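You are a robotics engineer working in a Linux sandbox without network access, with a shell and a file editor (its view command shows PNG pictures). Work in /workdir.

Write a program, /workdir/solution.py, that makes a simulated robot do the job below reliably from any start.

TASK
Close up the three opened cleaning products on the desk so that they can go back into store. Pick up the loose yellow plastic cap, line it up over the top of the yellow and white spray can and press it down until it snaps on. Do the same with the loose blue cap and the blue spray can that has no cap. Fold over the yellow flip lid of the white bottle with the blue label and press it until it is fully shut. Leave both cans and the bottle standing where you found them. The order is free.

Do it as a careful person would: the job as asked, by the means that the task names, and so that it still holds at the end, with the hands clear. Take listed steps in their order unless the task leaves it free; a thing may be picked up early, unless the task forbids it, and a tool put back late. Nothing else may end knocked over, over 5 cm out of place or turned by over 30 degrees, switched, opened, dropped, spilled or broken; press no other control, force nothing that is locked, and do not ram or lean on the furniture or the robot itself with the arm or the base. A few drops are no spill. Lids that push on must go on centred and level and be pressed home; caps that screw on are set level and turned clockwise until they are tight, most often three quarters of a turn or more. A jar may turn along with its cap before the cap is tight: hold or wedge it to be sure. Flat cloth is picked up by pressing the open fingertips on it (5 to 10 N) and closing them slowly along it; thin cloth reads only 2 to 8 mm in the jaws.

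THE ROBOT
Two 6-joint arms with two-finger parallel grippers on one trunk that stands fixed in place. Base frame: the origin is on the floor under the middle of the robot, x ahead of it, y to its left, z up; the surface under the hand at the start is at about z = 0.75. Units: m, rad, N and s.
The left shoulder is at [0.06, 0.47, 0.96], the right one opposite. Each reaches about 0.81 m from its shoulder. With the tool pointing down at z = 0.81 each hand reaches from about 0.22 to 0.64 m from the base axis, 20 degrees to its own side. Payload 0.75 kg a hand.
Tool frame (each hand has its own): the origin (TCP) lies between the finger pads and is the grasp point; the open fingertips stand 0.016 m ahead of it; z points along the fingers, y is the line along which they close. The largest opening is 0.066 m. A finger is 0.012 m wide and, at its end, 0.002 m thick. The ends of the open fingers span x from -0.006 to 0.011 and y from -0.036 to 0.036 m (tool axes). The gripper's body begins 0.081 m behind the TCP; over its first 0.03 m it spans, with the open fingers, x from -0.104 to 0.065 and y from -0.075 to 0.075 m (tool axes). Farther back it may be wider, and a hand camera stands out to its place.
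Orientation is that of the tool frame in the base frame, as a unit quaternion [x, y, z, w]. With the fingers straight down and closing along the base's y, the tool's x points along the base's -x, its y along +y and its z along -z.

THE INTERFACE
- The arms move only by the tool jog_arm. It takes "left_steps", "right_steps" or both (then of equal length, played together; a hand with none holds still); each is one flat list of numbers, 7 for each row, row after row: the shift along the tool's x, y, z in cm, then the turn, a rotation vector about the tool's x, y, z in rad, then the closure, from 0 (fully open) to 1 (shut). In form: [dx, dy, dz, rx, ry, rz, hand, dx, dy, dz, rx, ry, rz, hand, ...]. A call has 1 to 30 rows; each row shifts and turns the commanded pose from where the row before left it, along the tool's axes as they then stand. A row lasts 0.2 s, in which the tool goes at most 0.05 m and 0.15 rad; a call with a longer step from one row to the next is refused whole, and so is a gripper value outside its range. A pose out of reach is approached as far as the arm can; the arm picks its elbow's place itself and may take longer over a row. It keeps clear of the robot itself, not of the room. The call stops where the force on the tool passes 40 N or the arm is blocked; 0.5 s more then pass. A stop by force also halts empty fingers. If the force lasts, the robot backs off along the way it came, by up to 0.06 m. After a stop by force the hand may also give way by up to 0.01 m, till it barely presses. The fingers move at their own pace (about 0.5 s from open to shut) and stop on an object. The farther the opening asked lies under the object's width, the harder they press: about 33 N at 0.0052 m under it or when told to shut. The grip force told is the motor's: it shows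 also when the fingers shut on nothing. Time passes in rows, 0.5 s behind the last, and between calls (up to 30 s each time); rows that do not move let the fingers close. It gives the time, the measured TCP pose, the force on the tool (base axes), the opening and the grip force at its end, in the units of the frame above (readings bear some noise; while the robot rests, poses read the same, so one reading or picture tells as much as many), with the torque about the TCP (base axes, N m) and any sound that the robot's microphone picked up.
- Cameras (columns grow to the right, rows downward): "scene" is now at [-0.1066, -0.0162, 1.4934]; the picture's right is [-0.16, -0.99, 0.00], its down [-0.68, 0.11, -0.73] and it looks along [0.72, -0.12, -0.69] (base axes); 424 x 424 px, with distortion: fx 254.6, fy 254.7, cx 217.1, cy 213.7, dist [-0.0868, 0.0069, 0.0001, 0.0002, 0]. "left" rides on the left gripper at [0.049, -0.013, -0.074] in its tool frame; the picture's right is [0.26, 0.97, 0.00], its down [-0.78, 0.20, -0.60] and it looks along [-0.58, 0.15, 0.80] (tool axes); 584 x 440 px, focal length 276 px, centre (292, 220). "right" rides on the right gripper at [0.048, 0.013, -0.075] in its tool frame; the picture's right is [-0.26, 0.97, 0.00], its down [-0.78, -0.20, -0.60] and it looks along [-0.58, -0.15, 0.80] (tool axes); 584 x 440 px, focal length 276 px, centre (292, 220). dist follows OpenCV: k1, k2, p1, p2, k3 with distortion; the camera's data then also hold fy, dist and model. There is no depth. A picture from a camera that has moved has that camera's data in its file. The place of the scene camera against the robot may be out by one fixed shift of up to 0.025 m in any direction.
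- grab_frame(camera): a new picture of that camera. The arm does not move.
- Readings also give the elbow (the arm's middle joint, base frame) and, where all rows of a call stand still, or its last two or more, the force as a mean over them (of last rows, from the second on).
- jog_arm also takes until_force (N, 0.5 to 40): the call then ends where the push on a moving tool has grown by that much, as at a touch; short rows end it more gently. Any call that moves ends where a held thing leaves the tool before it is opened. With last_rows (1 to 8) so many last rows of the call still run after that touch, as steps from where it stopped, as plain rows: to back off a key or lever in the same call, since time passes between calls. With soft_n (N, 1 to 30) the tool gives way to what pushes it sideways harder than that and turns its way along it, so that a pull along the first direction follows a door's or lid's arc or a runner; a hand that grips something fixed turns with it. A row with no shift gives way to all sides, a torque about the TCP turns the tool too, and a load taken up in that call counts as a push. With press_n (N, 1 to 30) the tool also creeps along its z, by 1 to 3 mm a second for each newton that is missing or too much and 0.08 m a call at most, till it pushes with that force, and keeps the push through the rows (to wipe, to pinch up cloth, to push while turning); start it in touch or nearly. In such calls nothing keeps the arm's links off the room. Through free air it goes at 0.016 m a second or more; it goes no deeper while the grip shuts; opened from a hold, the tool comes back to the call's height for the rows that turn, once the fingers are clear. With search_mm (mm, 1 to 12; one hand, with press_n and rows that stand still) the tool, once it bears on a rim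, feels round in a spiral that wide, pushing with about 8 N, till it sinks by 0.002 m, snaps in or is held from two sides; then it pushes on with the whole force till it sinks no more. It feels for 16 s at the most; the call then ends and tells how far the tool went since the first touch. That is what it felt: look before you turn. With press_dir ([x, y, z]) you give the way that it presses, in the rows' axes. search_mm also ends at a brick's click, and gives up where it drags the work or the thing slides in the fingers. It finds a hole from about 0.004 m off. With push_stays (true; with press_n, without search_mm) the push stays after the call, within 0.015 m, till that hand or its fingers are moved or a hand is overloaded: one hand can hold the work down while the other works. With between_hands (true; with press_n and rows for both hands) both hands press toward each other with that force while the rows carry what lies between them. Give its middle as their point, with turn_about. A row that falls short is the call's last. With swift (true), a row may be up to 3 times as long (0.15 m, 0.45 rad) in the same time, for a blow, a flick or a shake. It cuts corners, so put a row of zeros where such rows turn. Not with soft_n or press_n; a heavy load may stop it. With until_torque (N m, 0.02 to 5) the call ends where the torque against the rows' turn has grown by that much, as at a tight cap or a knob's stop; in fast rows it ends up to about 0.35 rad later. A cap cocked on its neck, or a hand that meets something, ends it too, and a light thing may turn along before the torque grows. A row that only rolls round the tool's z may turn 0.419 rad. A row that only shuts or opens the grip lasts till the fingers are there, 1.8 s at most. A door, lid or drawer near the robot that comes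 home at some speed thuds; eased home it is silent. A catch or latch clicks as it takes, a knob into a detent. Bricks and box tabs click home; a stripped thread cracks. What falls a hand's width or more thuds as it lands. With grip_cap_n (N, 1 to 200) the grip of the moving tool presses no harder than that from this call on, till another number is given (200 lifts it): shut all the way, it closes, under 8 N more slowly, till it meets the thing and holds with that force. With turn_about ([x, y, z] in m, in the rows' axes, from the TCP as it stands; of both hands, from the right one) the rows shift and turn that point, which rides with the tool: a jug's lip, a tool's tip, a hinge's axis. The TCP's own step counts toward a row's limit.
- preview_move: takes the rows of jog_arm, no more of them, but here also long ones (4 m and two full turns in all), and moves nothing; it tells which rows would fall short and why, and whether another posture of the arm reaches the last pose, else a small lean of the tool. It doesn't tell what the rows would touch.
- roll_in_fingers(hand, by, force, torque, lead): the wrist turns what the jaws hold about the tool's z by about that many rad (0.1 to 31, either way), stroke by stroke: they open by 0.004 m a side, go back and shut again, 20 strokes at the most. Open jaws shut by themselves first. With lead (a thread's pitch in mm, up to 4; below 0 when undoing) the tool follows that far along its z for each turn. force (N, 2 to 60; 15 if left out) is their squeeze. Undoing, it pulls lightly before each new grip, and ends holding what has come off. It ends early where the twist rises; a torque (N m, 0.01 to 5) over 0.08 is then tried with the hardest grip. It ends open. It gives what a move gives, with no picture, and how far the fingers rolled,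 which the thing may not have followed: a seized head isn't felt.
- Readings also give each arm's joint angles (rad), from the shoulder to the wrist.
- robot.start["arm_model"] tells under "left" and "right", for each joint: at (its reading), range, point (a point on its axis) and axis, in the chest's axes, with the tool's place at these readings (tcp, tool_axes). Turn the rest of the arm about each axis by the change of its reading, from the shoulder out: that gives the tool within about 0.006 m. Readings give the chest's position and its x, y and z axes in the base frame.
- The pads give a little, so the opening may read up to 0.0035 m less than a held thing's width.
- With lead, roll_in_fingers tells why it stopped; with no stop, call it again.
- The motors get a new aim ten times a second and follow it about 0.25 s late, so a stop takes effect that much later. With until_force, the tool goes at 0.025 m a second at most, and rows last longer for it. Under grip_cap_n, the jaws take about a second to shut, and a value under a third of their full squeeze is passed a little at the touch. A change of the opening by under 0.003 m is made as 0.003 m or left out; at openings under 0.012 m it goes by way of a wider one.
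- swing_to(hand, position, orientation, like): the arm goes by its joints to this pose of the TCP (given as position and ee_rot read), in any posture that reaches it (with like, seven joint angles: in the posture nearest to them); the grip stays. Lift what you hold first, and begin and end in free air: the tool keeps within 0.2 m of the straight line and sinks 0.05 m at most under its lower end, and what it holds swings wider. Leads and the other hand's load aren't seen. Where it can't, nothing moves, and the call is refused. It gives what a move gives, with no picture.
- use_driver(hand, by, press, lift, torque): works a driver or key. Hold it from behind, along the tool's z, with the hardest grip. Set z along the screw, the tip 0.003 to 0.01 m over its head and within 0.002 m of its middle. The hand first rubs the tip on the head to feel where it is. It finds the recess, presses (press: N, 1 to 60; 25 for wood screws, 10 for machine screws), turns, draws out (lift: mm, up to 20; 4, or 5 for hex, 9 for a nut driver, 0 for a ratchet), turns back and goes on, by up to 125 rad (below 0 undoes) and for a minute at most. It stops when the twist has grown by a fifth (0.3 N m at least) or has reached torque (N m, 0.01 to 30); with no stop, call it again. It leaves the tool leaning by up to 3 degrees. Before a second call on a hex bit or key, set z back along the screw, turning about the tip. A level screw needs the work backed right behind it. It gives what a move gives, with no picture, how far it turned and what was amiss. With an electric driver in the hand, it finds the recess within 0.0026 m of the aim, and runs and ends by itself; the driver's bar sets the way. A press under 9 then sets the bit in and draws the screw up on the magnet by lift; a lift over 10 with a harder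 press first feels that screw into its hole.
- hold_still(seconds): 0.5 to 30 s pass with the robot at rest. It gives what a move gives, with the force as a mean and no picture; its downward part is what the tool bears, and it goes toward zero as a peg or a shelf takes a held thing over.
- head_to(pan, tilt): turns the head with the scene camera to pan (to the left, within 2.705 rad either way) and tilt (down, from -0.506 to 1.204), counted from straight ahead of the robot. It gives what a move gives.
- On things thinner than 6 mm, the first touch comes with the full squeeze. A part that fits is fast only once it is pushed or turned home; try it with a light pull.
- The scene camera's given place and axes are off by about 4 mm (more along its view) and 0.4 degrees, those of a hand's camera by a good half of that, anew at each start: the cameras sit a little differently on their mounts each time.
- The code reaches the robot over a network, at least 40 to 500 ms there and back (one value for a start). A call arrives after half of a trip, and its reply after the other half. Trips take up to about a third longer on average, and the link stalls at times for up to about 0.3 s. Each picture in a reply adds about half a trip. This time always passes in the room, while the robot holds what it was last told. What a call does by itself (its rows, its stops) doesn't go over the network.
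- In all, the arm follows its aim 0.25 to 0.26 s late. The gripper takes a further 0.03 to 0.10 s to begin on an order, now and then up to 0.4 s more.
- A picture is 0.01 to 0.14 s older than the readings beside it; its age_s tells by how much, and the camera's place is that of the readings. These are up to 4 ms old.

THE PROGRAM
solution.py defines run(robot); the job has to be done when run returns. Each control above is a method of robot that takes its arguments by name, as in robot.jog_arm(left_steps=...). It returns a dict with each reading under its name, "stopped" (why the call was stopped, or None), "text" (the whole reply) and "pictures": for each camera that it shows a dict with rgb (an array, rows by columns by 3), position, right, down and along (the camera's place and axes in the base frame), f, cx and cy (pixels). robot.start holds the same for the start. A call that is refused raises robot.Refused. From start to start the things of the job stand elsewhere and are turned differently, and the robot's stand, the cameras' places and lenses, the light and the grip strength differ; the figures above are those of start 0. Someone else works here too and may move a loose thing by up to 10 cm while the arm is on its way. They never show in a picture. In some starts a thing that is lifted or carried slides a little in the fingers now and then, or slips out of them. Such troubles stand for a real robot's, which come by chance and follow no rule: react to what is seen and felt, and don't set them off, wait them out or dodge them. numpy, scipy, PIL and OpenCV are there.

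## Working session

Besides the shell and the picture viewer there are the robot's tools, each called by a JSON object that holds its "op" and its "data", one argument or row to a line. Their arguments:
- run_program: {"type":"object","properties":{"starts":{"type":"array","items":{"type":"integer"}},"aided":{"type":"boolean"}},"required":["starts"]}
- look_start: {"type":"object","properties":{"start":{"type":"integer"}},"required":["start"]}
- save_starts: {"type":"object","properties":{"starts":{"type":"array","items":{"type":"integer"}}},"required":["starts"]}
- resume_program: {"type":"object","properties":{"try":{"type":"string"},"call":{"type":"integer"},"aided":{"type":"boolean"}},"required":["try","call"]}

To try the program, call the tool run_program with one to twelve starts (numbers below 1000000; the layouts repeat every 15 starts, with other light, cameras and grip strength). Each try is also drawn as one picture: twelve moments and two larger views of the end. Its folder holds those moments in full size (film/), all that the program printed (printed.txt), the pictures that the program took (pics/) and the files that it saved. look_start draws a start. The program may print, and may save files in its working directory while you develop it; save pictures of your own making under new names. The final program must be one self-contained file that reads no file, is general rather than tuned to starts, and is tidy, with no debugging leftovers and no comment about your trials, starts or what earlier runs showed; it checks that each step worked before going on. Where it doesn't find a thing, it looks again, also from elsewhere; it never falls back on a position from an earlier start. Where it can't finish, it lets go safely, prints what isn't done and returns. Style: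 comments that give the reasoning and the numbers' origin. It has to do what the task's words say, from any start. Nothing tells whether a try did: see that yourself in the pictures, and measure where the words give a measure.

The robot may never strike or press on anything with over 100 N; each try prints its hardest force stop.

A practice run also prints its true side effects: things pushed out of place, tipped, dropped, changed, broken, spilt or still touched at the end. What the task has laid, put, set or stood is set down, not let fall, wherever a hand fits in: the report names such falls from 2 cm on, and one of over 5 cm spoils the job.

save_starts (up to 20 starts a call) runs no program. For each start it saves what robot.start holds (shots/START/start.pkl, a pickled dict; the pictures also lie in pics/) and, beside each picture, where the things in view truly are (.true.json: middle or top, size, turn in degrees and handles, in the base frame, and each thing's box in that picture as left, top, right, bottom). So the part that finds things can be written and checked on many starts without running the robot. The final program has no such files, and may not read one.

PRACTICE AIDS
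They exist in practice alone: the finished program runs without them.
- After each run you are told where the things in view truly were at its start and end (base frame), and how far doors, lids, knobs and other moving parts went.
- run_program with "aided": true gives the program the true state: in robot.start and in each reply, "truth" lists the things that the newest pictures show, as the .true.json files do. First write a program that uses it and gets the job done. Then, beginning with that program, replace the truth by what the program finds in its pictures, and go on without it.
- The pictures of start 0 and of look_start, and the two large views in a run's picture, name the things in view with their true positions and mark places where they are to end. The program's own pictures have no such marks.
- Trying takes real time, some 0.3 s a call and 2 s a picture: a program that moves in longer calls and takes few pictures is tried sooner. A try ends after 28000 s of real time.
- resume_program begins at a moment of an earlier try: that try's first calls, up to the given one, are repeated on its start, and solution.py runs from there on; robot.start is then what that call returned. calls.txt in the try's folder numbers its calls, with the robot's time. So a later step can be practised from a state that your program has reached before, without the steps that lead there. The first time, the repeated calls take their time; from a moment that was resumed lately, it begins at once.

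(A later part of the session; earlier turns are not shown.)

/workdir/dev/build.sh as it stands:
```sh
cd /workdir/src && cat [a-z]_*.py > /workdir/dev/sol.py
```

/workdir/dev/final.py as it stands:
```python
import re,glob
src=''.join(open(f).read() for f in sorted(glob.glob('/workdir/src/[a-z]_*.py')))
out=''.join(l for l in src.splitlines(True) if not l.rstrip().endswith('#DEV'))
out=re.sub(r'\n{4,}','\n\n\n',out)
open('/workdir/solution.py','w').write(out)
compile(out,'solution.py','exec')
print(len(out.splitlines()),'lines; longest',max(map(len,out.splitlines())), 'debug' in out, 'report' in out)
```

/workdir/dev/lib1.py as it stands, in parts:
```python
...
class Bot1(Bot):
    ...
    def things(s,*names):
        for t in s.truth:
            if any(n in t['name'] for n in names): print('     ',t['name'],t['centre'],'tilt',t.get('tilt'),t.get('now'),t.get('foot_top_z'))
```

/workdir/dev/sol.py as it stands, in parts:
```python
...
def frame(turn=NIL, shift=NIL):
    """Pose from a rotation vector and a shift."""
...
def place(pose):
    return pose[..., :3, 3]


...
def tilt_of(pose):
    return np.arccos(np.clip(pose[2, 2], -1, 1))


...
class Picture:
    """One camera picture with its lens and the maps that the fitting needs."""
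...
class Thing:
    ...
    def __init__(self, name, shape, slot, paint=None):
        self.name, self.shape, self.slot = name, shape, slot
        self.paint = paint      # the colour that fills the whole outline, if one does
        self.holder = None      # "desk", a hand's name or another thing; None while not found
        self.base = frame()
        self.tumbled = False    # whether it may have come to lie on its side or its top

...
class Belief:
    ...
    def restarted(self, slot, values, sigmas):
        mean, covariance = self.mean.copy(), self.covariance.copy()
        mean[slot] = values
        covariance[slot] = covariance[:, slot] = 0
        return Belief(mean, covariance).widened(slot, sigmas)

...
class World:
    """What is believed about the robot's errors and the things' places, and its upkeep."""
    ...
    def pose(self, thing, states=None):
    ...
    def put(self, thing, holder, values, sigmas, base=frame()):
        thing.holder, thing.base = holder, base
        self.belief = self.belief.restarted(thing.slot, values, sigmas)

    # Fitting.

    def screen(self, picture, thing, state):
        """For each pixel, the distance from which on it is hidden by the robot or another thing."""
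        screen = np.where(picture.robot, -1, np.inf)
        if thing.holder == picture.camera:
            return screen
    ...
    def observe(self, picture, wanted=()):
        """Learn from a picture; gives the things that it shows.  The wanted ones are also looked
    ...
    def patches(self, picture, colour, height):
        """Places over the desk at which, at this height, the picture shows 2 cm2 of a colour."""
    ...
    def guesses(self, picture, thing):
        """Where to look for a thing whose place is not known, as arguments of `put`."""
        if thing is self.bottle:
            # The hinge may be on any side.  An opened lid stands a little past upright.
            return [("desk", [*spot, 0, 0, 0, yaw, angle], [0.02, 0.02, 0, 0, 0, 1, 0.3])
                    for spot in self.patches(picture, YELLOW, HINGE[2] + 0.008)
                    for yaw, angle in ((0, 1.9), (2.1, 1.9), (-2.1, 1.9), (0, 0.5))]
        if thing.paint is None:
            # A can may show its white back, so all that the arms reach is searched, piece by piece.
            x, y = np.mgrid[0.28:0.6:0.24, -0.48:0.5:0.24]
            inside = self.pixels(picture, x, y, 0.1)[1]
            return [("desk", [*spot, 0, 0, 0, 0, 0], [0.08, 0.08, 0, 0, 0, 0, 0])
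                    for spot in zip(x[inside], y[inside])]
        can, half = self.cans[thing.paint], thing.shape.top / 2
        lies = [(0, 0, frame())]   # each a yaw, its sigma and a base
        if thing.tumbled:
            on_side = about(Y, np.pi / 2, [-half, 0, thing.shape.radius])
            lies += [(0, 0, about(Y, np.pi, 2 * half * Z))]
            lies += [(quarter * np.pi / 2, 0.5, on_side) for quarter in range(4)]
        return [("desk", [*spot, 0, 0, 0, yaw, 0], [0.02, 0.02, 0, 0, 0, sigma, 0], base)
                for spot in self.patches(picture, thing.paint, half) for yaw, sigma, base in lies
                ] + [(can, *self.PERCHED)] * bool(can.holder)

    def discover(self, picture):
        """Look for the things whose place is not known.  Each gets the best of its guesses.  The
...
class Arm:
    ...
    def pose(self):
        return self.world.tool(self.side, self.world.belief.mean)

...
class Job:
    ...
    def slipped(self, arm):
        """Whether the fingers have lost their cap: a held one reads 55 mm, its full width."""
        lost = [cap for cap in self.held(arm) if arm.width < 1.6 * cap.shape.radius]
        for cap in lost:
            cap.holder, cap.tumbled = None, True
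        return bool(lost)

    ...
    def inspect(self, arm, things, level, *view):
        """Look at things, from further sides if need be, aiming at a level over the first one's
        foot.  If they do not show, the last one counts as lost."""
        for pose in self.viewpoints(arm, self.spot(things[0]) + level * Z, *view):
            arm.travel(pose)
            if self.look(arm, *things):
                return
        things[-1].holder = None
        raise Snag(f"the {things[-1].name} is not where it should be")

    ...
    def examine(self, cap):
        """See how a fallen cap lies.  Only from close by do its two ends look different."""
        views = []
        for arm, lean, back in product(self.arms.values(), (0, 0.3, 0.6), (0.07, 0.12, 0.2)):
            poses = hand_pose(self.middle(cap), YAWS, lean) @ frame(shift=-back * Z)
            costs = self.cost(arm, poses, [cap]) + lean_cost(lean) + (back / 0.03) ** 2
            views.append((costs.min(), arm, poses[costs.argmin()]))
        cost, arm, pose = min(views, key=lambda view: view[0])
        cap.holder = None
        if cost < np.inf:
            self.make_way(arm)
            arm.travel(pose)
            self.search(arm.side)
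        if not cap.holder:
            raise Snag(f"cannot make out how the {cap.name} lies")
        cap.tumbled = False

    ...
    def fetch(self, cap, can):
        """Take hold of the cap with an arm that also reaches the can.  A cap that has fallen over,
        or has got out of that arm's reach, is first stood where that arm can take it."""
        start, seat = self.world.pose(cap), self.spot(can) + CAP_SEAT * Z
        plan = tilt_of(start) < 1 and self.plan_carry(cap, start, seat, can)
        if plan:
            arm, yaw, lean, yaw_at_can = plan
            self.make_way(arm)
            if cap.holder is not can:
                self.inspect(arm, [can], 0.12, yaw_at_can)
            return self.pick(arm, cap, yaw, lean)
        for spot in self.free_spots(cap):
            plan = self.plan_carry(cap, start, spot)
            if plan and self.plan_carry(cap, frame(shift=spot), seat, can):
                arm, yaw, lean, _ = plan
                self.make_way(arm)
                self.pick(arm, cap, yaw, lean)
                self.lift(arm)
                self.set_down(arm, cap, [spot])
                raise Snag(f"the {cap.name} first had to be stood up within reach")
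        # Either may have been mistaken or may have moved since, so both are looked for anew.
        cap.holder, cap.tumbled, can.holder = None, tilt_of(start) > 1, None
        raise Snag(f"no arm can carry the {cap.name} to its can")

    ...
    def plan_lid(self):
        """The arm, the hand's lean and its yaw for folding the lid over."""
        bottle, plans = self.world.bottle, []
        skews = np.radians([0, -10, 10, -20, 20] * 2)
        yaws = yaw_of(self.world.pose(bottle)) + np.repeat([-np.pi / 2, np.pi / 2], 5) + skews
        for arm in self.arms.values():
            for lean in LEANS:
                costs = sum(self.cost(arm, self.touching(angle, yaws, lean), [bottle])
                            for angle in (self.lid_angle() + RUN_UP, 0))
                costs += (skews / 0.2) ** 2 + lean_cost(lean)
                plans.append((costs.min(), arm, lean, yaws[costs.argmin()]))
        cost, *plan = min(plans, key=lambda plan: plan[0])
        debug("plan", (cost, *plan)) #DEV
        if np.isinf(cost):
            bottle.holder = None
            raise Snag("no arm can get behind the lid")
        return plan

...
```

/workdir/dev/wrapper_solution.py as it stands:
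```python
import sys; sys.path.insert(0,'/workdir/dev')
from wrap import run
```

{"op": "run_program", "data": {
  "starts": [201537,491263,26834,427155,803506,550532,359028,766714,314840,142476,273877,875633]
}}

```text
start 201537: the program ran to its end; ended at 196 s after 128 calls; force stops 0; side effects: none; picture: runs/025_start201537/film.png
truly, at the start (base frame, m): furniture polish can middle [0.247, -0.13, 0.847], turned -29.0 degrees; air freshener can middle [0.351, -0.433, 0.847], turned 49.0 degrees; cream cleaner flip lid middle [0.371, 0.13, 0.974], turned to 110.0 degrees (shut 0.0, open 150.0); lid middle [0.22, -0.23, 0.776], turned -90.0 degrees; paper ball middle [0.43, 0.611, 0.766], turned -90.0 degrees; paper cup middle [0.5, 0.73, 0.806], turned -90.0 degrees; squeegee middle [0.24, 0.67, 0.762], turned -90.0 degrees; cream cleaner middle [0.34, 0.13, 0.853], turned -90.0 degrees
truly, at the end (base frame, m): furniture polish can middle [0.248, -0.128, 0.847], turned -30.0 degrees; air freshener can middle [0.352, -0.432, 0.847], turned 49.0 degrees; cream cleaner flip lid middle [0.34, 0.13, 0.96], turned to -0.0 degrees (shut 0.0, open 150.0); lid middle [0.352, -0.432, 0.94], turned 165.0 degrees; squeegee middle [0.24, 0.67, 0.762], turned -90.0 degrees; paper ball middle [0.43, 0.611, 0.766], turned -90.0 degrees; spray head middle [0.665, -0.596, 0.884], turned -71.0 degrees; lid middle [0.248, -0.128, 0.94], turned 141.0 degrees; spray trigger middle [0.676, -0.625, 0.96], turned to -0.0 degrees (shut 0.0, open 19.0); spray nozzle middle [0.683, -0.647, 0.995], turned to 0.0 degrees (shut 0.0, open 90.0)
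truly, parts that move: cream cleaner flip lid turns from 0 (shut) to 150 (open) degrees: 110 at the start, -0 to 110 on the way, -0 at the end; spray nozzle turns from 0 (shut) to 90 (open) degrees: 0 at the start, 0 to 0 on the way, 0 at the end; spray trigger turns from 0 (shut) to 19 (open) degrees: -0 at the start, -0 to -0 on the way, -0 at the end

start 491263: the program ran to its end; ended at 205 s after 143 calls; force stops 0; side effects: none; picture: runs/025_start491263/film.png
truly, at the start (base frame, m): furniture polish can middle [0.512, -0.05, 0.847], turned -48.0 degrees; air freshener can middle [0.443, -0.307, 0.847], turned 6.0 degrees; cream cleaner flip lid middle [0.471, 0.08, 0.974], turned to 110.0 degrees (shut 0.0, open 150.0); cream cleaner middle [0.44, 0.08, 0.853], turned -90.0 degrees; lid middle [0.32, -0.06, 0.776], turned -90.0 degrees; lid middle [0.32, -0.28, 0.776], turned -90.0 degrees
truly, at the end (base frame, m): furniture polish can middle [0.512, -0.05, 0.847], turned -48.0 degrees; air freshener can middle [0.443, -0.307, 0.847], turned 6.0 degrees; cream cleaner flip lid middle [0.44, 0.08, 0.96], turned to -0.0 degrees (shut 0.0, open 150.0); lid middle [0.443, -0.307, 0.94], turned -7.0 degrees; squeegee middle [0.34, 0.62, 0.762], turned -90.0 degrees; paper ball middle [0.53, 0.561, 0.766], turned -90.0 degrees
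truly, parts that move: cream cleaner flip lid turns from 0 (shut) to 150 (open) degrees: 110 at the start, -0 to 110 on the way, -0 at the end; spray trigger turns from 0 (shut) to 19 (open) degrees: -0 at the start, -0 to -0 on the way, -0 at the end; spray nozzle turns from 0 (shut) to 90 (open) degrees: 0 at the start, 0 to 0 on the way, 0 at the end

start 26834: the program ran to its end; ended at 261 s after 130 calls; force stops 0; side effects: none; picture: runs/025_start26834/film.png
truly, at the start (base frame, m): furniture polish can middle [0.37, -0.177, 0.847], turned -32.0 degrees; air freshener can middle [0.303, -0.332, 0.847], turned -161.0 degrees; cream cleaner flip lid middle [0.371, 0.13, 0.974], turned to 110.0 degrees (shut 0.0, open 150.0); paper ball middle [0.43, 0.611, 0.766], turned -90.0 degrees; lid middle [0.22, -0.23, 0.776], turned -90.0 degrees; spray head middle [0.665, -0.595, 0.884], turned -71.0 degrees; paper cup middle [0.5, 0.73, 0.806], turned -90.0 degrees; squeegee middle [0.24, 0.67, 0.762], turned -90.0 degrees; spray trigger middle [0.676, -0.624, 0.96], turned to -0.0 degrees (shut 0.0, open 19.0); cream cleaner middle [0.34, 0.13, 0.853], turned -90.0 degrees
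truly, at the end (base frame, m): furniture polish can middle [0.371, -0.176, 0.847], turned -32.0 degrees; air freshener can middle [0.303, -0.332, 0.847], turned -161.0 degrees; cream cleaner flip lid middle [0.34, 0.13, 0.96], turned to -0.0 degrees (shut 0.0, open 150.0); lid middle [0.303, -0.332, 0.94], turned 120.0 degrees; lid middle [0.371, -0.176, 0.94], turned 124.0 degrees; squeegee middle [0.24, 0.67, 0.762], turned -90.0 degrees; paper ball middle [0.43, 0.611, 0.766], turned -90.0 degrees; spray head middle [0.665, -0.595, 0.884], turned -71.0 degrees; spray trigger middle [0.676, -0.624, 0.96], turned to -0.0 degrees (shut 0.0, open 19.0); spray nozzle middle [0.683, -0.646, 0.995], turned to 0.0 degrees (shut 0.0, open 90.0)
truly, parts that move: cream cleaner flip lid turns from 0 (shut) to 150 (open) degrees: 110 at the start, -0 to 110 on the way, -0 at the end; spray trigger turns from 0 (shut) to 19 (open) degrees: -0 at the start, -0 to -0 on the way, -0 at the end; spray nozzle turns from 0 (shut) to 90 (open) degrees: 0 at the start, 0 to 0 on the way, 0 at the end
Trying again: the blue cap is not where it should be

start 427155: the program ran to its end; ended at 207 s after 119 calls; force stops 0; side effects: none; picture: runs/025_start427155/film.png
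truly, at the start (base frame, m): furniture polish can middle [0.49, -0.238, 0.847], turned 135.0 degrees; air freshener can middle [0.395, -0.373, 0.847], turned 170.0 degrees; cream cleaner flip lid middle [0.421, 0.08, 0.974], turned to 110.0 degrees (shut 0.0, open 150.0); lid middle [0.27, -0.28, 0.776], turned -90.0 degrees; paper ball middle [0.48, 0.561, 0.766], turned -90.0 degrees; lid middle [0.27, -0.06, 0.776], turned -90.0 degrees; squeegee middle [0.29, 0.62, 0.762], turned -90.0 degrees; paper cup middle [0.55, 0.68, 0.806], turned -90.0 degrees; cream cleaner middle [0.39, 0.08, 0.853], turned -90.0 degrees
truly, at the end (base frame, m): furniture polish can middle [0.49, -0.238, 0.847], turned 135.0 degrees; air freshener can middle [0.395, -0.373, 0.847], turned 170.0 degrees; cream cleaner flip lid middle [0.39, 0.08, 0.96], turned to -0.0 degrees (shut 0.0, open 150.0); lid middle [0.395, -0.373, 0.94], turned 138.0 degrees; squeegee middle [0.29, 0.62, 0.762], turned -90.0 degrees; lid middle [0.49, -0.238, 0.94], turned 147.0 degrees; paper ball middle [0.48, 0.561, 0.766], turned -90.0 degrees
truly, parts that move: cream cleaner flip lid turns from 0 (shut) to 150 (open) degrees: 110 at the start, -0 to 110 on the way, -0 at the end; spray trigger turns from 0 (shut) to 19 (open) degrees: -0 at the start, -0 to -0 on the way, -0 at the end; spray nozzle turns from 0 (shut) to 90 (open) degrees: 0 at the start, 0 to 0 on the way, 0 at the end

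start 803506: the program ran to its end; ended at 248 s after 121 calls; force stops 0; side effects: none; picture: runs/025_start803506/film.png
truly, at the start (base frame, m): furniture polish can middle [0.487, -0.068, 0.847], turned -141.0 degrees; air freshener can middle [0.341, -0.255, 0.847], turned -99.0 degrees; cream cleaner flip lid middle [0.37, 0.13, 0.974], turned to 110.0 degrees (shut 0.0, open 150.0); cream cleaner middle [0.34, 0.13, 0.853], turned -90.0 degrees; lid middle [0.22, -0.23, 0.776], turned -90.0 degrees; lid middle [0.22, -0.01, 0.776], turned -90.0 degrees
truly, at the end (base frame, m): furniture polish can middle [0.487, -0.068, 0.847], turned -141.0 degrees; air freshener can middle [0.341, -0.255, 0.847], turned -99.0 degrees; cream cleaner flip lid middle [0.34, 0.13, 0.96], turned to -0.0 degrees (shut 0.0, open 150.0); lid middle [0.341, -0.255, 0.94], turned 127.0 degrees; squeegee middle [0.24, 0.67, 0.762], turned -90.0 degrees; paper ball middle [0.43, 0.611, 0.766], turned -90.0 degrees; paper cup middle [0.5, 0.73, 0.806], turned -90.0 degrees
truly, parts that move: cream cleaner flip lid turns from 0 (shut) to 150 (open) degrees: 110 at the start, -0 to 110 on the way, -0 at the end; spray trigger turns from 0 (shut) to 19 (open) degrees: -0 at the start, -0 to -0 on the way, -0 at the end

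start 550532: the program ran to its end; ended at 203 s after 140 calls; force stops 0; side effects: none; picture: runs/025_start550532/film.png
truly, at the start (base frame, m): furniture polish can middle [0.383, -0.079, 0.847], turned 62.0 degrees; air freshener can middle [0.525, -0.219, 0.847], turned 84.0 degrees; cream cleaner flip lid middle [0.42, 0.13, 0.974], turned to 110.0 degrees (shut 0.0, open 150.0); cream cleaner middle [0.39, 0.13, 0.853], turned -90.0 degrees; lid middle [0.27, -0.01, 0.776], turned -90.0 degrees; lid middle [0.27, -0.23, 0.776], turned -90.0 degrees
truly, at the end (base frame, m): furniture polish can middle [0.383, -0.078, 0.847], turned 62.0 degrees; air freshener can middle [0.526, -0.218, 0.847], turned 84.0 degrees; cream cleaner flip lid middle [0.39, 0.13, 0.96], turned to -0.0 degrees (shut 0.0, open 150.0); squeegee middle [0.29, 0.67, 0.762], turned -90.0 degrees; paper ball middle [0.48, 0.611, 0.766], turned -90.0 degrees; lid middle [0.526, -0.218, 0.94], turned 150.0 degrees
truly, parts that move: cream cleaner flip lid turns from 0 (shut) to 150 (open) degrees: 110 at the start, -0 to 110 on the way, -0 at the end; spray trigger turns from 0 (shut) to 19 (open) degrees: -0 at the start, -0 to -0 on the way, -0 at the end; spray nozzle turns from 0 (shut) to 90 (open) degrees: 0 at the start, 0 to 0 on the way, 0 at the end

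start 359028: the program ran to its end; ended at 205 s after 130 calls; force stops 0; side effects: none; picture: runs/025_start359028/film.png
truly, at the start (base frame, m): furniture polish can middle [0.53, -0.075, 0.847], turned 58.0 degrees; air freshener can middle [0.493, -0.24, 0.847], turned -102.0 degrees; cream cleaner flip lid middle [0.42, 0.13, 0.974], turned to 110.0 degrees (shut 0.0, open 150.0); cream cleaner middle [0.39, 0.13, 0.853], turned -90.0 degrees; lid middle [0.27, -0.23, 0.776], turned -90.0 degrees; lid middle [0.27, -0.01, 0.776], turned -90.0 degrees
truly, at the end (base frame, m): furniture polish can middle [0.53, -0.076, 0.847], turned 58.0 degrees; air freshener can middle [0.492, -0.241, 0.847], turned -102.0 degrees; cream cleaner flip lid middle [0.39, 0.13, 0.96], turned to -0.0 degrees (shut 0.0, open 150.0); lid middle [0.492, -0.241, 0.94], turned 131.0 degrees; squeegee middle [0.29, 0.67, 0.762], turned -90.0 degrees; paper ball middle [0.48, 0.611, 0.766], turned -90.0 degrees
truly, parts that move: cream cleaner flip lid turns from 0 (shut) to 150 (open) degrees: 110 at the start, -0 to 110 on the way, -0 at the end; spray trigger turns from 0 (shut) to 19 (open) degrees: -0 at the start, -0 to -0 on the way, -0 at the end; spray nozzle turns from 0 (shut) to 90 (open) degrees: 0 at the start, 0 to 0 on the way, 0 at the end

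start 766714: the program ran to its end; ended at 239 s after 133 calls; force stops 0; side effects: none; picture: runs/025_start766714/film.png
truly, at the start (base frame, m): furniture polish can middle [0.454, 0.141, 0.847], turned -109.0 degrees; air freshener can middle [0.503, -0.067, 0.847], turned -113.0 degrees; cream cleaner flip lid middle [0.421, 0.23, 0.974], turned to 110.0 degrees (shut 0.0, open 150.0); cream cleaner middle [0.39, 0.23, 0.853], turned -90.0 degrees; lid middle [0.27, -0.13, 0.776], turned -90.0 degrees; lid middle [0.27, 0.09, 0.776], turned -90.0 degrees
truly, at the end (base frame, m): furniture polish can middle [0.454, 0.142, 0.847], turned -108.0 degrees; air freshener can middle [0.503, -0.067, 0.847], turned -114.0 degrees; cream cleaner flip lid middle [0.39, 0.23, 0.96], turned to -0.0 degrees (shut 0.0, open 150.0); cream cleaner middle [0.39, 0.23, 0.853], turned -90.0 degrees
truly, parts that move: cream cleaner flip lid turns from 0 (shut) to 150 (open) degrees: 110 at the start, -0 to 110 on the way, -0 at the end; spray trigger turns from 0 (shut) to 19 (open) degrees: -0 at the start, -0 to -0 on the way, -0 at the end; spray nozzle turns from 0 (shut) to 90 (open) degrees: 0 at the start, 0 to 0 on the way, 0 at the end

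start 314840: the program ran to its end; ended at 181 s after 107 calls; force stops 0; side effects: none; picture: runs/025_start314840/film.png
truly, at the start (base frame, m): furniture polish can middle [0.54, -0.283, 0.847], turned 163.0 degrees; air freshener can middle [0.349, -0.355, 0.847], turned 30.0 degrees; cream cleaner flip lid middle [0.47, 0.13, 0.974], turned to 110.0 degrees (shut 0.0, open 150.0); lid middle [0.32, -0.23, 0.776], turned -90.0 degrees; paper ball middle [0.53, 0.611, 0.766], turned -90.0 degrees; squeegee middle [0.34, 0.67, 0.762], turned -90.0 degrees; lid middle [0.32, -0.01, 0.776], turned -90.0 degrees; cream cleaner middle [0.44, 0.13, 0.853], turned -90.0 degrees; paper cup middle [0.6, 0.73, 0.806], turned -90.0 degrees
truly, at the end (base frame, m): furniture polish can middle [0.54, -0.283, 0.847], turned 163.0 degrees; air freshener can middle [0.349, -0.353, 0.847], turned 30.0 degrees; cream cleaner flip lid middle [0.44, 0.13, 0.96], turned to -0.0 degrees (shut 0.0, open 150.0); lid middle [0.349, -0.353, 0.94], turned -35.0 degrees; lid middle [0.54, -0.283, 0.94], turned -173.0 degrees; squeegee middle [0.34, 0.67, 0.762], turned -90.0 degrees
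truly, parts that move: cream cleaner flip lid turns from 0 (shut) to 150 (open) degrees: 110 at the start, -0 to 110 on the way, -0 at the end; spray trigger turns from 0 (shut) to 19 (open) degrees: -0 at the start, -0 to -0 on the way, -0 at the end

start 142476: the program ran to its end; ended at 183 s after 120 calls; force stops 0; side effects: none; picture: runs/025_start142476/film.png
truly, at the start (base frame, m): furniture polish can middle [0.334, -0.173, 0.847], turned -115.0 degrees; air freshener can middle [0.422, -0.365, 0.847], turned -44.0 degrees; cream cleaner flip lid middle [0.421, 0.08, 0.974], turned to 110.0 degrees (shut 0.0, open 150.0); lid middle [0.27, -0.28, 0.776], turned -90.0 degrees; paper ball middle [0.48, 0.561, 0.766], turned -90.0 degrees; spray head middle [0.647, -0.536, 0.884], turned -71.0 degrees; squeegee middle [0.29, 0.62, 0.762], turned -90.0 degrees; paper cup middle [0.55, 0.68, 0.806], turned -90.0 degrees; spray trigger middle [0.658, -0.565, 0.96], turned to -0.0 degrees (shut 0.0, open 19.0); lid middle [0.27, -0.06, 0.776], turned -90.0 degrees; spray bottle middle [0.646, -0.531, 0.85], turned -71.0 degrees
truly, at the end (base frame, m): furniture polish can middle [0.334, -0.173, 0.847], turned -115.0 degrees; air freshener can middle [0.422, -0.365, 0.847], turned -44.0 degrees; cream cleaner flip lid middle [0.39, 0.08, 0.96], turned to -0.0 degrees (shut 0.0, open 150.0); lid middle [0.422, -0.365, 0.94], turned 161.0 degrees; squeegee middle [0.29, 0.62, 0.762], turned -90.0 degrees; spray head middle [0.647, -0.536, 0.884], turned -71.0 degrees; lid middle [0.334, -0.173, 0.94], turned 146.0 degrees; spray nozzle middle [0.665, -0.587, 0.995], turned to 0.0 degrees (shut 0.0, open 90.0); spray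 trigger middle [0.658, -0.565, 0.96], turned to -0.0 degrees (shut 0.0, open 19.0); paper ball middle [0.48, 0.561, 0.766], turned -90.0 degrees
truly, parts that move: cream cleaner flip lid turns from 0 (shut) to 150 (open) degrees: 110 at the start, -0 to 110 on the way, -0 at the end; spray trigger turns from 0 (shut) to 19 (open) degrees: -0 at the start, -0 to -0 on the way, -0 at the end; spray nozzle turns from 0 (shut) to 90 (open) degrees: 0 at the start, 0 to 0 on the way, 0 at the end

start 273877: the program ran to its end; ended at 216 s after 109 calls; force stops 0; side effects: none; picture: runs/025_start273877/film.png
truly, at the start (base frame, m): furniture polish can middle [0.39, 0.336, 0.847], turned -167.0 degrees; air freshener can middle [0.45, 0.21, 0.847], turned -15.0 degrees; cream cleaner flip lid middle [0.24, 0.426, 0.974], turned to 110.0 degrees (shut 0.0, open 150.0); cream cleaner middle [0.218, 0.404, 0.853], turned -45.0 degrees; lid middle [0.233, 0.219, 0.776], turned -45.0 degrees
truly, at the end (base frame, m): furniture polish can middle [0.39, 0.336, 0.847], turned -167.0 degrees; air freshener can middle [0.45, 0.209, 0.847], turned -15.0 degrees; cream cleaner flip lid middle [0.218, 0.404, 0.96], turned to -0.0 degrees (shut 0.0, open 150.0); lid middle [0.39, 0.336, 0.94], turned 94.0 degrees; cream cleaner middle [0.218, 0.404, 0.853], turned -45.0 degrees; lid middle [0.45, 0.209, 0.94], turned -68.0 degrees
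truly, parts that move: cream cleaner flip lid turns from 0 (shut) to 150 (open) degrees: 110 at the start, -0 to 110 on the way, -0 at the end; spray trigger turns from 0 (shut) to 19 (open) degrees: -0 at the start, -0 to -0 on the way, -0 at the end

start 875633: the program ran to its end; ended at 207 s after 128 calls; force stops 0; side effects: none; picture: runs/025_start875633/film.png
truly, at the start (base frame, m): furniture polish can middle [0.367, -0.203, 0.847], turned -3.0 degrees; air freshener can middle [0.553, -0.455, 0.847], turned -114.0 degrees; cream cleaner flip lid middle [0.42, 0.08, 0.974], turned to 110.0 degrees (shut 0.0, open 150.0); lid middle [0.27, -0.28, 0.776], turned -90.0 degrees; squeegee middle [0.29, 0.62, 0.762], turned -90.0 degrees; paper ball middle [0.48, 0.561, 0.766], turned -90.0 degrees
truly, at the end (base frame, m): furniture polish can middle [0.367, -0.203, 0.847], turned -3.0 degrees; air freshener can middle [0.554, -0.456, 0.847], turned -114.0 degrees; cream cleaner flip lid middle [0.39, 0.08, 0.96], turned to -0.0 degrees (shut 0.0, open 150.0); lid middle [0.554, -0.456, 0.94], turned 112.0 degrees; lid middle [0.367, -0.203, 0.94], turned 160.0 degrees; squeegee middle [0.29, 0.62, 0.762], turned -90.0 degrees; paper ball middle [0.48, 0.561, 0.766], turned -90.0 degrees
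truly, parts that move: cream cleaner flip lid turns from 0 (shut) to 150 (open) degrees: 110 at the start, -0 to 110 on the way, -0 at the end; spray trigger turns from 0 (shut) to 19 (open) degrees: -0 at the start, -0 to -0 on the way, -0 at the end; spray nozzle turns from 0 (shut) to 90 (open) degrees: 0 at the start, 0 to 0 on the way, 0 at the end
```

```bash
cd /workdir/runs/025_start26834; ls pics | grep png | tr '\n' ' '; grep -n "grab_frame\|head_to\|hold_still" calls.txt | cut -d: -f2 | awk '{printf "%s:%s:%s ",$1,$2,substr($4,1,4)}'
```

```text
000_left.png 000_right.png 000_scene.png 006_scene.png 009_left.png 011_left.png 014_left.png 018_left.png 026_left.png 033_right.png 036_right.png 040_right.png 046_right.png 053_right.png 058_right.png 061_right.png 066_right.png 084_right.png 090_right.png 092_right.png 095_right.png 100_scene.png 102_right.png 105_right.png 108_right.png 113_right.png 123_right.png 127_right.png 131_right.png 136_right.png 154_right.png 1:2.3:hold 4:7.6:head 5:7.9:grab 7:21.8:grab 9:24.6:grab 11:26.9:grab 14:32.8:grab 21:43.1:grab 22:46.2:hold 26:59.2:grab 28:66.9:grab 31:73.2:grab 36:79.8:grab 42:90.1:grab 45:100.5:grab 48:105.6:grab 52:111.1:grab 67:131.8:grab 68:134.9:hold 71:144.9:grab 73:148.2:grab 75:154.4:grab 76:157.4:hold 78:164.2:head 79:164.5:grab 81:171.3:grab 83:178.8:grab 86:185.6:grab 90:191.9:grab 99:204.3:grab 102:216.7:grab 106:223.4:grab 110:228.6:grab 127:252.6:grab 128:255.3:hold 
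```

View /workdir/runs/025_start26834/film.png

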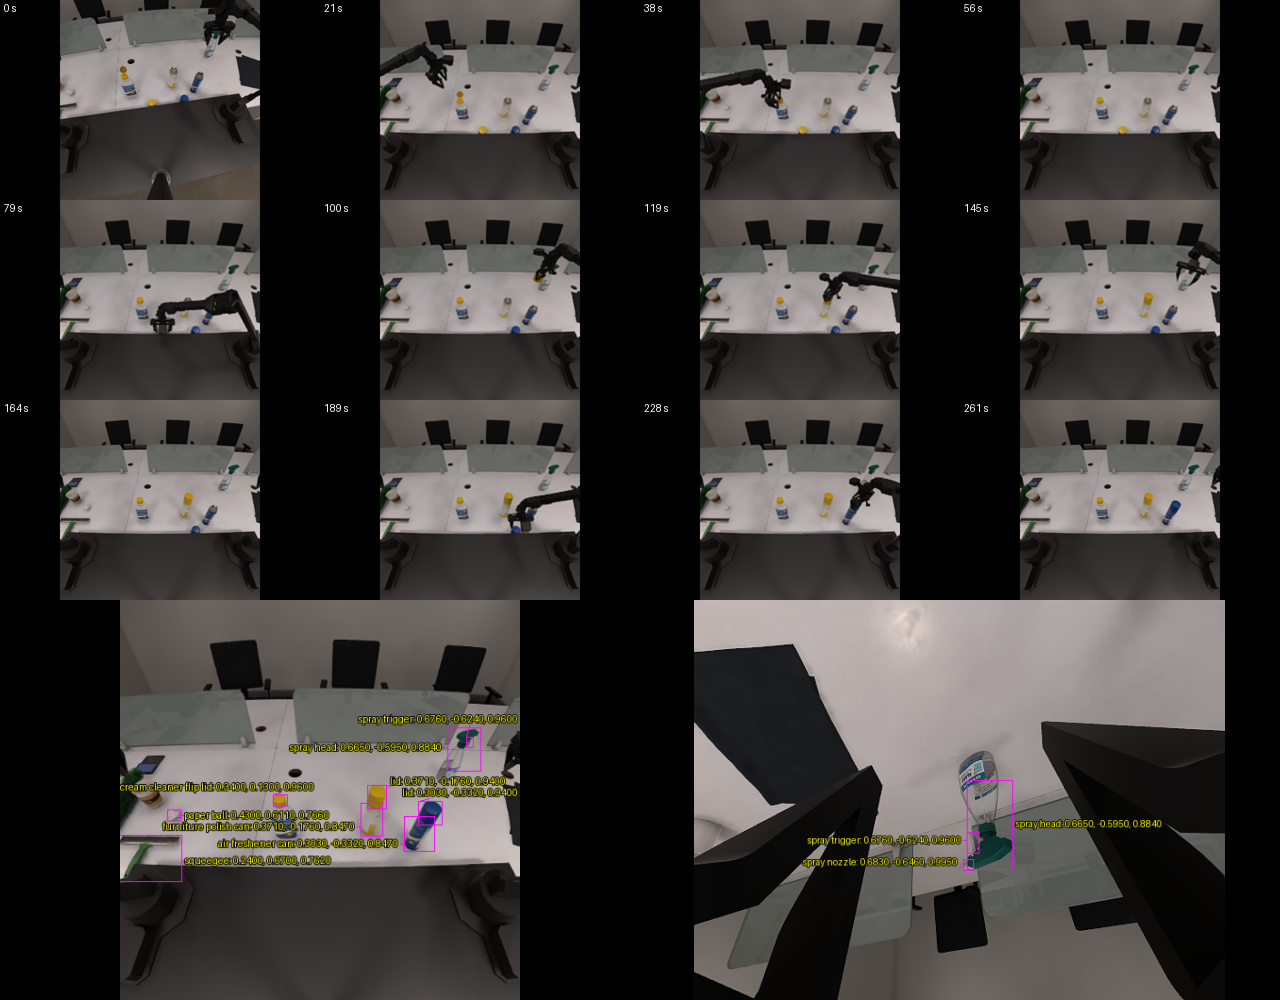

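```bash
cd /workdir/runs/025_start26834/pics; python - <<'E'
import cv2,numpy as np
ims=[cv2.resize(cv2.imread(f'{n}_right.png')[::-1,::-1],(438,330)) for n in('090','092','095')]
s=cv2.imread('006_scene.png')[180:300,190:350]; ims.append(cv2.resize(s,(440,330),interpolation=cv2.INTER_CUBIC))
cv2.imwrite('/workdir/v/s.png',np.hstack(ims))
E
```

```text
(no output)
```

View /workdir/v/s.png

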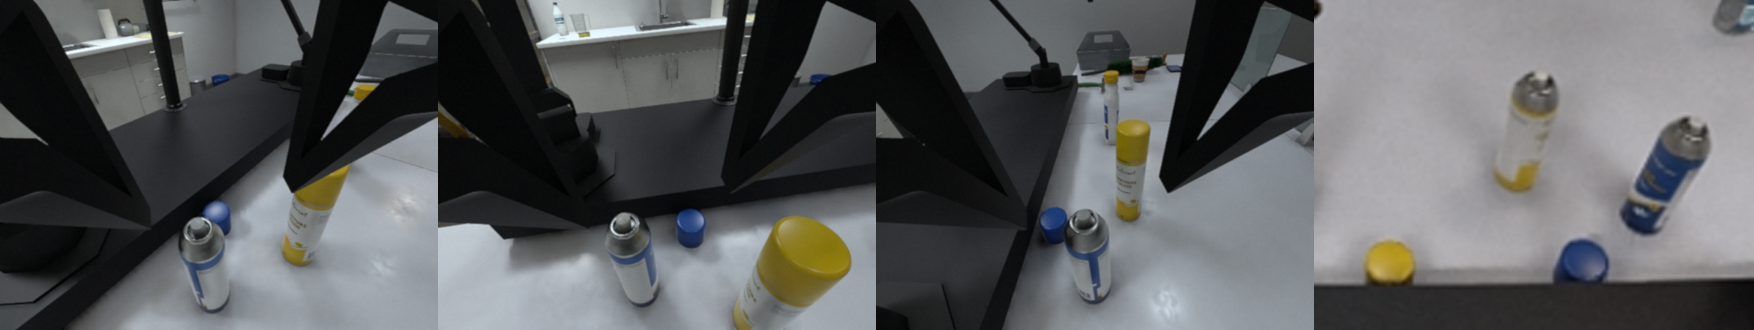

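```bash
cd /workdir/dev; cat > rs.py <<'E'
import sys,json,pickle,cv2,numpy as np
from sol import *
np.set_printoptions(precision=3,suppress=True)
def load(p):
    d=json.load(open(p+'.json')); d['rgb']=cv2.imread(p+'.png')[...,::-1]; return d
w=World(pickle.load(open('/workdir/shots/14/start.pkl','rb')))
pic=Picture('scene',load('/workdir/runs/025_start26834/pics/006_scene')); w.observe(pic); w.discover(pic)
for t in w.things: print(t.name,getattr(t.holder,'name',t.holder),place(w.pose(t)))
print([(n,round(r['seen']*r['all'],2)) for n,ok,r in w.reports if ok and n=='blue cap'])
E
python rs.py
cd ../src; python - <<'E'
def edit(p,pairs):
    s=open(p).read()
    for a,b in pairs:
        assert s.count(a)==1,(p,s.count(a),a)
        s=s.replace(a,b)
    open(p,'w').write(s)
edit('d_world.py',[
("# whether it may have come to lie on its side or its top","# whether it may lie on its side, its top or its can"),
("""        lies = [(0, 0, frame())]   # each a yaw, its sigma and a base
        if thing.tumbled:
""","""        lies, perches = [(0, 0, frame())], []   # a lie is a yaw, its sigma and a base
        if thing.tumbled:
"""),
("""for quarter in range(4)]
        return [("desk", [*spot, 0, 0, 0, yaw, 0], [0.02, 0.02, 0, 0, 0, sigma, 0], base)
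                for spot in self.patches(picture, thing.paint, half) for yaw, sigma, base in lies
                ] + [(can, *self.PERCHED)] * bool(can.holder)
""","""for quarter in range(4)]
            perches = [(can, *self.PERCHED)] if can.holder else []
        return [("desk", [*spot, 0, 0, 0, yaw, 0], [0.02, 0.02, 0, 0, 0, sigma, 0], base)
                for spot in self.patches(picture, thing.paint, half)
                for yaw, sigma, base in lies] + perches
"""),
("""        self.belief = self.belief.restarted(thing.slot, values, sigmas)

""","""        self.belief = self.belief.restarted(thing.slot, values, sigmas)

    def lose(self, thing):
        \"\"\"Forget where a thing is.  Unless it stood on the desk, it may now lie any way up.\"\"\"
        thing.tumbled |= thing.holder != "desk" or tilt_of(self.pose(thing)) > 0.15
        thing.holder = None

"""),
])
edit('f_job.py',[
("""            cap.holder, cap.tumbled = None, True
        return bool(lost)""","""            self.world.lose(cap)
        return bool(lost)"""),
("        things[-1].holder = None\n","        self.world.lose(things[-1])\n"),
("""        cap.holder = None
        if cost < np.inf:""","""        self.world.lose(cap)
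        if cost < np.inf:"""),
("""        cap.holder, cap.tumbled, can.holder = None, tilt_of(start) > 1, None
""","""        self.world.lose(cap)
        self.world.lose(can)
"""),
("            bottle.holder = None\n","            self.world.lose(bottle)\n"),
])
E
cd ../dev; sh build.sh; echo after; python rs.py
```

```text
yellow can desk [ 0.39  -0.181  0.752]
blue can desk [ 0.323 -0.339  0.752]
bottle desk [0.361 0.128 0.752]
yellow cap desk [ 0.239 -0.013  0.752]
blue cap blue can [ 0.304 -0.324  0.9  ]
[('blue cap', np.float64(0.54)), ('blue cap', np.float64(0.54)), ('blue cap', np.float64(0.54)), ('blue cap', np.float64(0.7))]
after
yellow can desk [ 0.405 -0.199  0.751]
blue can desk [ 0.338 -0.358  0.751]
bottle desk [0.375 0.114 0.751]
yellow cap desk [ 0.251 -0.029  0.751]
blue cap desk [ 0.253 -0.255  0.751]
[('blue cap', np.float64(0.54)), ('blue cap', np.float64(0.54)), ('blue cap', np.float64(0.54)), ('blue cap', np.float64(0.54))]
```

```bash
cd /workdir/dev; cat > faults.txt <<'E'
{38:[('yellow cap',True,3,'drop',0,0.1)],
 74:[('blue cap',True,1,'drop',0,0.1)],
 76:[('yellow cap',True,3,'drop',0,0.3)]}
E
cp wrapper_solution.py ../solution.py
```

```text
(no output)
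```

{"op": "run_program", "data": {
  "starts": [38,74,76],
  "aided": true
}}

```text
start 38: the program ran to its end; ended at 233 s after 144 calls; force stops 0; side effects: none; picture: runs/026_start38/film.png
truly, at the start (base frame, m): furniture polish can middle [0.367, -0.203, 0.847], turned -3.0 degrees; air freshener can middle [0.553, -0.455, 0.847], turned -114.0 degrees; cream cleaner flip lid middle [0.421, 0.08, 0.974], turned to 110.0 degrees (shut 0.0, open 150.0); lid middle [0.27, -0.28, 0.776], turned -90.0 degrees; paper ball middle [0.48, 0.561, 0.766], turned -90.0 degrees; squeegee middle [0.29, 0.62, 0.762], turned -90.0 degrees; lid middle [0.27, -0.06, 0.776], turned -90.0 degrees; paper cup middle [0.55, 0.68, 0.806], turned -90.0 degrees
truly, at the end (base frame, m): furniture polish can middle [0.367, -0.203, 0.847], turned -4.0 degrees; air freshener can middle [0.555, -0.456, 0.847], turned -113.0 degrees; cream cleaner flip lid middle [0.39, 0.08, 0.96], turned to -0.0 degrees (shut 0.0, open 150.0); lid middle [0.555, -0.456, 0.94], turned 114.0 degrees; lid middle [0.367, -0.203, 0.94], turned 165.0 degrees; squeegee middle [0.29, 0.62, 0.762], turned -90.0 degrees; paper ball middle [0.48, 0.561, 0.766], turned -90.0 degrees
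truly, parts that move: cream cleaner flip lid turns from 0 (shut) to 150 (open) degrees: 110 at the start, -0 to 110 on the way, -0 at the end; spray trigger turns from 0 (shut) to 19 (open) degrees: -0 at the start, -0 to -0 on the way, -0 at the end; spray nozzle turns from 0 (shut) to 90 (open) degrees: 0 at the start, 0 to 0 on the way, 0 at the end
FAULT drop [0.3622, -0.203, 0.9884]
Trying again: the right arm stopped: the held thing left the tool
END t 233.0 calls 144 pics 28 cpu 48

start 74: the program ran to its end; ended at 263 s after 136 calls; force stops 0; side effects: none; picture: runs/026_start74/film.png
truly, at the start (base frame, m): furniture polish can middle [0.37, -0.177, 0.847], turned -32.0 degrees; air freshener can middle [0.303, -0.332, 0.847], turned -161.0 degrees; cream cleaner flip lid middle [0.371, 0.13, 0.974], turned to 110.0 degrees (shut 0.0, open 150.0); lid middle [0.22, -0.23, 0.776], turned -90.0 degrees; paper ball middle [0.43, 0.611, 0.766], turned -90.0 degrees; paper cup middle [0.5, 0.73, 0.806], turned -90.0 degrees; squeegee middle [0.24, 0.67, 0.762], turned -90.0 degrees; cream cleaner middle [0.34, 0.13, 0.853], turned -90.0 degrees
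truly, at the end (base frame, m): furniture polish can middle [0.371, -0.176, 0.847], turned -32.0 degrees; air freshener can middle [0.304, -0.332, 0.847], turned -161.0 degrees; cream cleaner flip lid middle [0.34, 0.13, 0.96], turned to -0.0 degrees (shut 0.0, open 150.0); lid middle [0.304, -0.332, 0.94], turned 130.0 degrees; lid middle [0.371, -0.176, 0.94], turned 146.0 degrees; squeegee middle [0.24, 0.67, 0.762], turned -90.0 degrees; paper ball middle [0.43, 0.611, 0.766], turned -90.0 degrees; spray head middle [0.665, -0.595, 0.884], turned -71.0 degrees; spray trigger middle [0.676, -0.624, 0.96], turned to -0.0 degrees (shut 0.0, open 19.0); spray nozzle middle [0.683, -0.646, 0.995], turned to 0.0 degrees (shut 0.0, open 90.0)
truly, parts that move: cream cleaner flip lid turns from 0 (shut) to 150 (open) degrees: 110 at the start, -0 to 110 on the way, -0 at the end; spray trigger turns from 0 (shut) to 19 (open) degrees: -0 at the start, -0 to -0 on the way, -0 at the end; spray nozzle turns from 0 (shut) to 90 (open) degrees: 0 at the start, 0 to 0 on the way, 0 at the end
FAULT drop [0.2233, -0.2353, 0.9011]
Trying again: the right arm stopped: the held thing left the tool
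END t 262.8 calls 136 pics 31 cpu 59

start 76: the program ran to its end; ended at 368 s after 191 calls; force stops 0; side effects: none; picture: runs/026_start76/film.png
truly, at the start (base frame, m): furniture polish can middle [0.487, -0.068, 0.847], turned -141.0 degrees; air freshener can middle [0.341, -0.255, 0.847], turned -99.0 degrees; cream cleaner flip lid middle [0.37, 0.13, 0.974], turned to 110.0 degrees (shut 0.0, open 150.0); cream cleaner middle [0.34, 0.13, 0.853], turned -90.0 degrees; lid middle [0.22, -0.01, 0.776], turned -90.0 degrees; lid middle [0.22, -0.23, 0.776], turned -90.0 degrees
truly, at the end (base frame, m): furniture polish can middle [0.488, -0.067, 0.847], turned -141.0 degrees; air freshener can middle [0.342, -0.254, 0.847], turned -99.0 degrees; cream cleaner flip lid middle [0.34, 0.13, 0.96], turned to -0.0 degrees (shut 0.0, open 150.0); lid middle [0.342, -0.254, 0.94], turned 128.0 degrees; squeegee middle [0.24, 0.67, 0.762], turned -90.0 degrees; paper ball middle [0.43, 0.611, 0.766], turned -90.0 degrees; paper cup middle [0.5, 0.73, 0.806], turned -90.0 degrees
truly, parts that move: cream cleaner flip lid turns from 0 (shut) to 150 (open) degrees: 110 at the start, -0 to 110 on the way, -0 at the end; spray trigger turns from 0 (shut) to 19 (open) degrees: -0 at the start, -0 to -0 on the way, -0 at the end
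FAULT drop [0.4921, -0.0732, 0.9898]
Trying again: the right arm stopped: the held thing left the tool
Trying again: the yellow cap needs a new grip
END t 368.3 calls 191 pics 38 cpu 63
```

```bash
cd /workdir; echo '{}' > dev/faults.txt; python dev/final.py; cp solution.py dev/final_v4.py; grep -nic "DEV\|debug\|trial run\|earlier\|start [0-9]" solution.py; grep -n "trial" solution.py; tail -50 solution.py; python -c "print([n%15 for n in [250149,261055,4541,11502,412858,424709,600000,333331,87007,970013,123454,654320]])"
```

```text
1490 lines; longest 100 False False
0
587:        trial = Sight(self, picture, thing, belief.mean + noise(40) @ root.T)
588:        scatter = length(trial.pixels.std(axis=0)).max()
591:        spread = int(np.clip(np.median(trial.lengths.sum(axis=1)) / 60, 2, 8))

    # Carrying on after trouble.

    def attempt(self, step):
        """Do a step, starting it anew after each snag; tells whether it got done."""
        for _ in range(ATTEMPTS):
            try:
                self.take_stock()
                step()
                return True
            except Snag as snag:
                print("Trying again:", snag)
        return False

    def take_stock(self):
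        """Let a fallen cap come to rest, and open a hand that has lost it."""
        reply = self.robot.hold_still(seconds=1.5)
        for arm in self.arms.values():
            arm.note(reply)
            self.slipped(arm)
            if arm.closure == SHUT and not self.held(arm):
                arm.grip(OPEN)

    def let_go(self):
        for arm in self.arms.values():
            for cap in self.held(arm):
                self.set_down(arm, cap, self.free_spots(cap))

    def withdraw(self):
        for arm in self.arms.values():
            self.park(arm)


def run(robot):
    job = Job(robot)
    # The lid comes first: standing open, it is in the hand's way over the desk.
    steps = {"the bottle's flip lid is not shut": job.shut_lid,
             "the yellow cap is not on its can": lambda: job.close_can(YELLOW),
             "the blue cap is not on its can": lambda: job.close_can(BLUE)}
    # A step that fails gets a second turn, since the others may clear its way.
    for failure, step in 2 * list(steps.items()):
        if failure not in steps:
            continue
        if job.attempt(step):
            del steps[failure]
        elif not job.attempt(job.let_go):
            break
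    job.attempt(job.withdraw)
    for failure in steps:
        print("Not done:", failure)
[9, 10, 11, 12, 13, 14, 0, 1, 7, 8, 4, 5]
```

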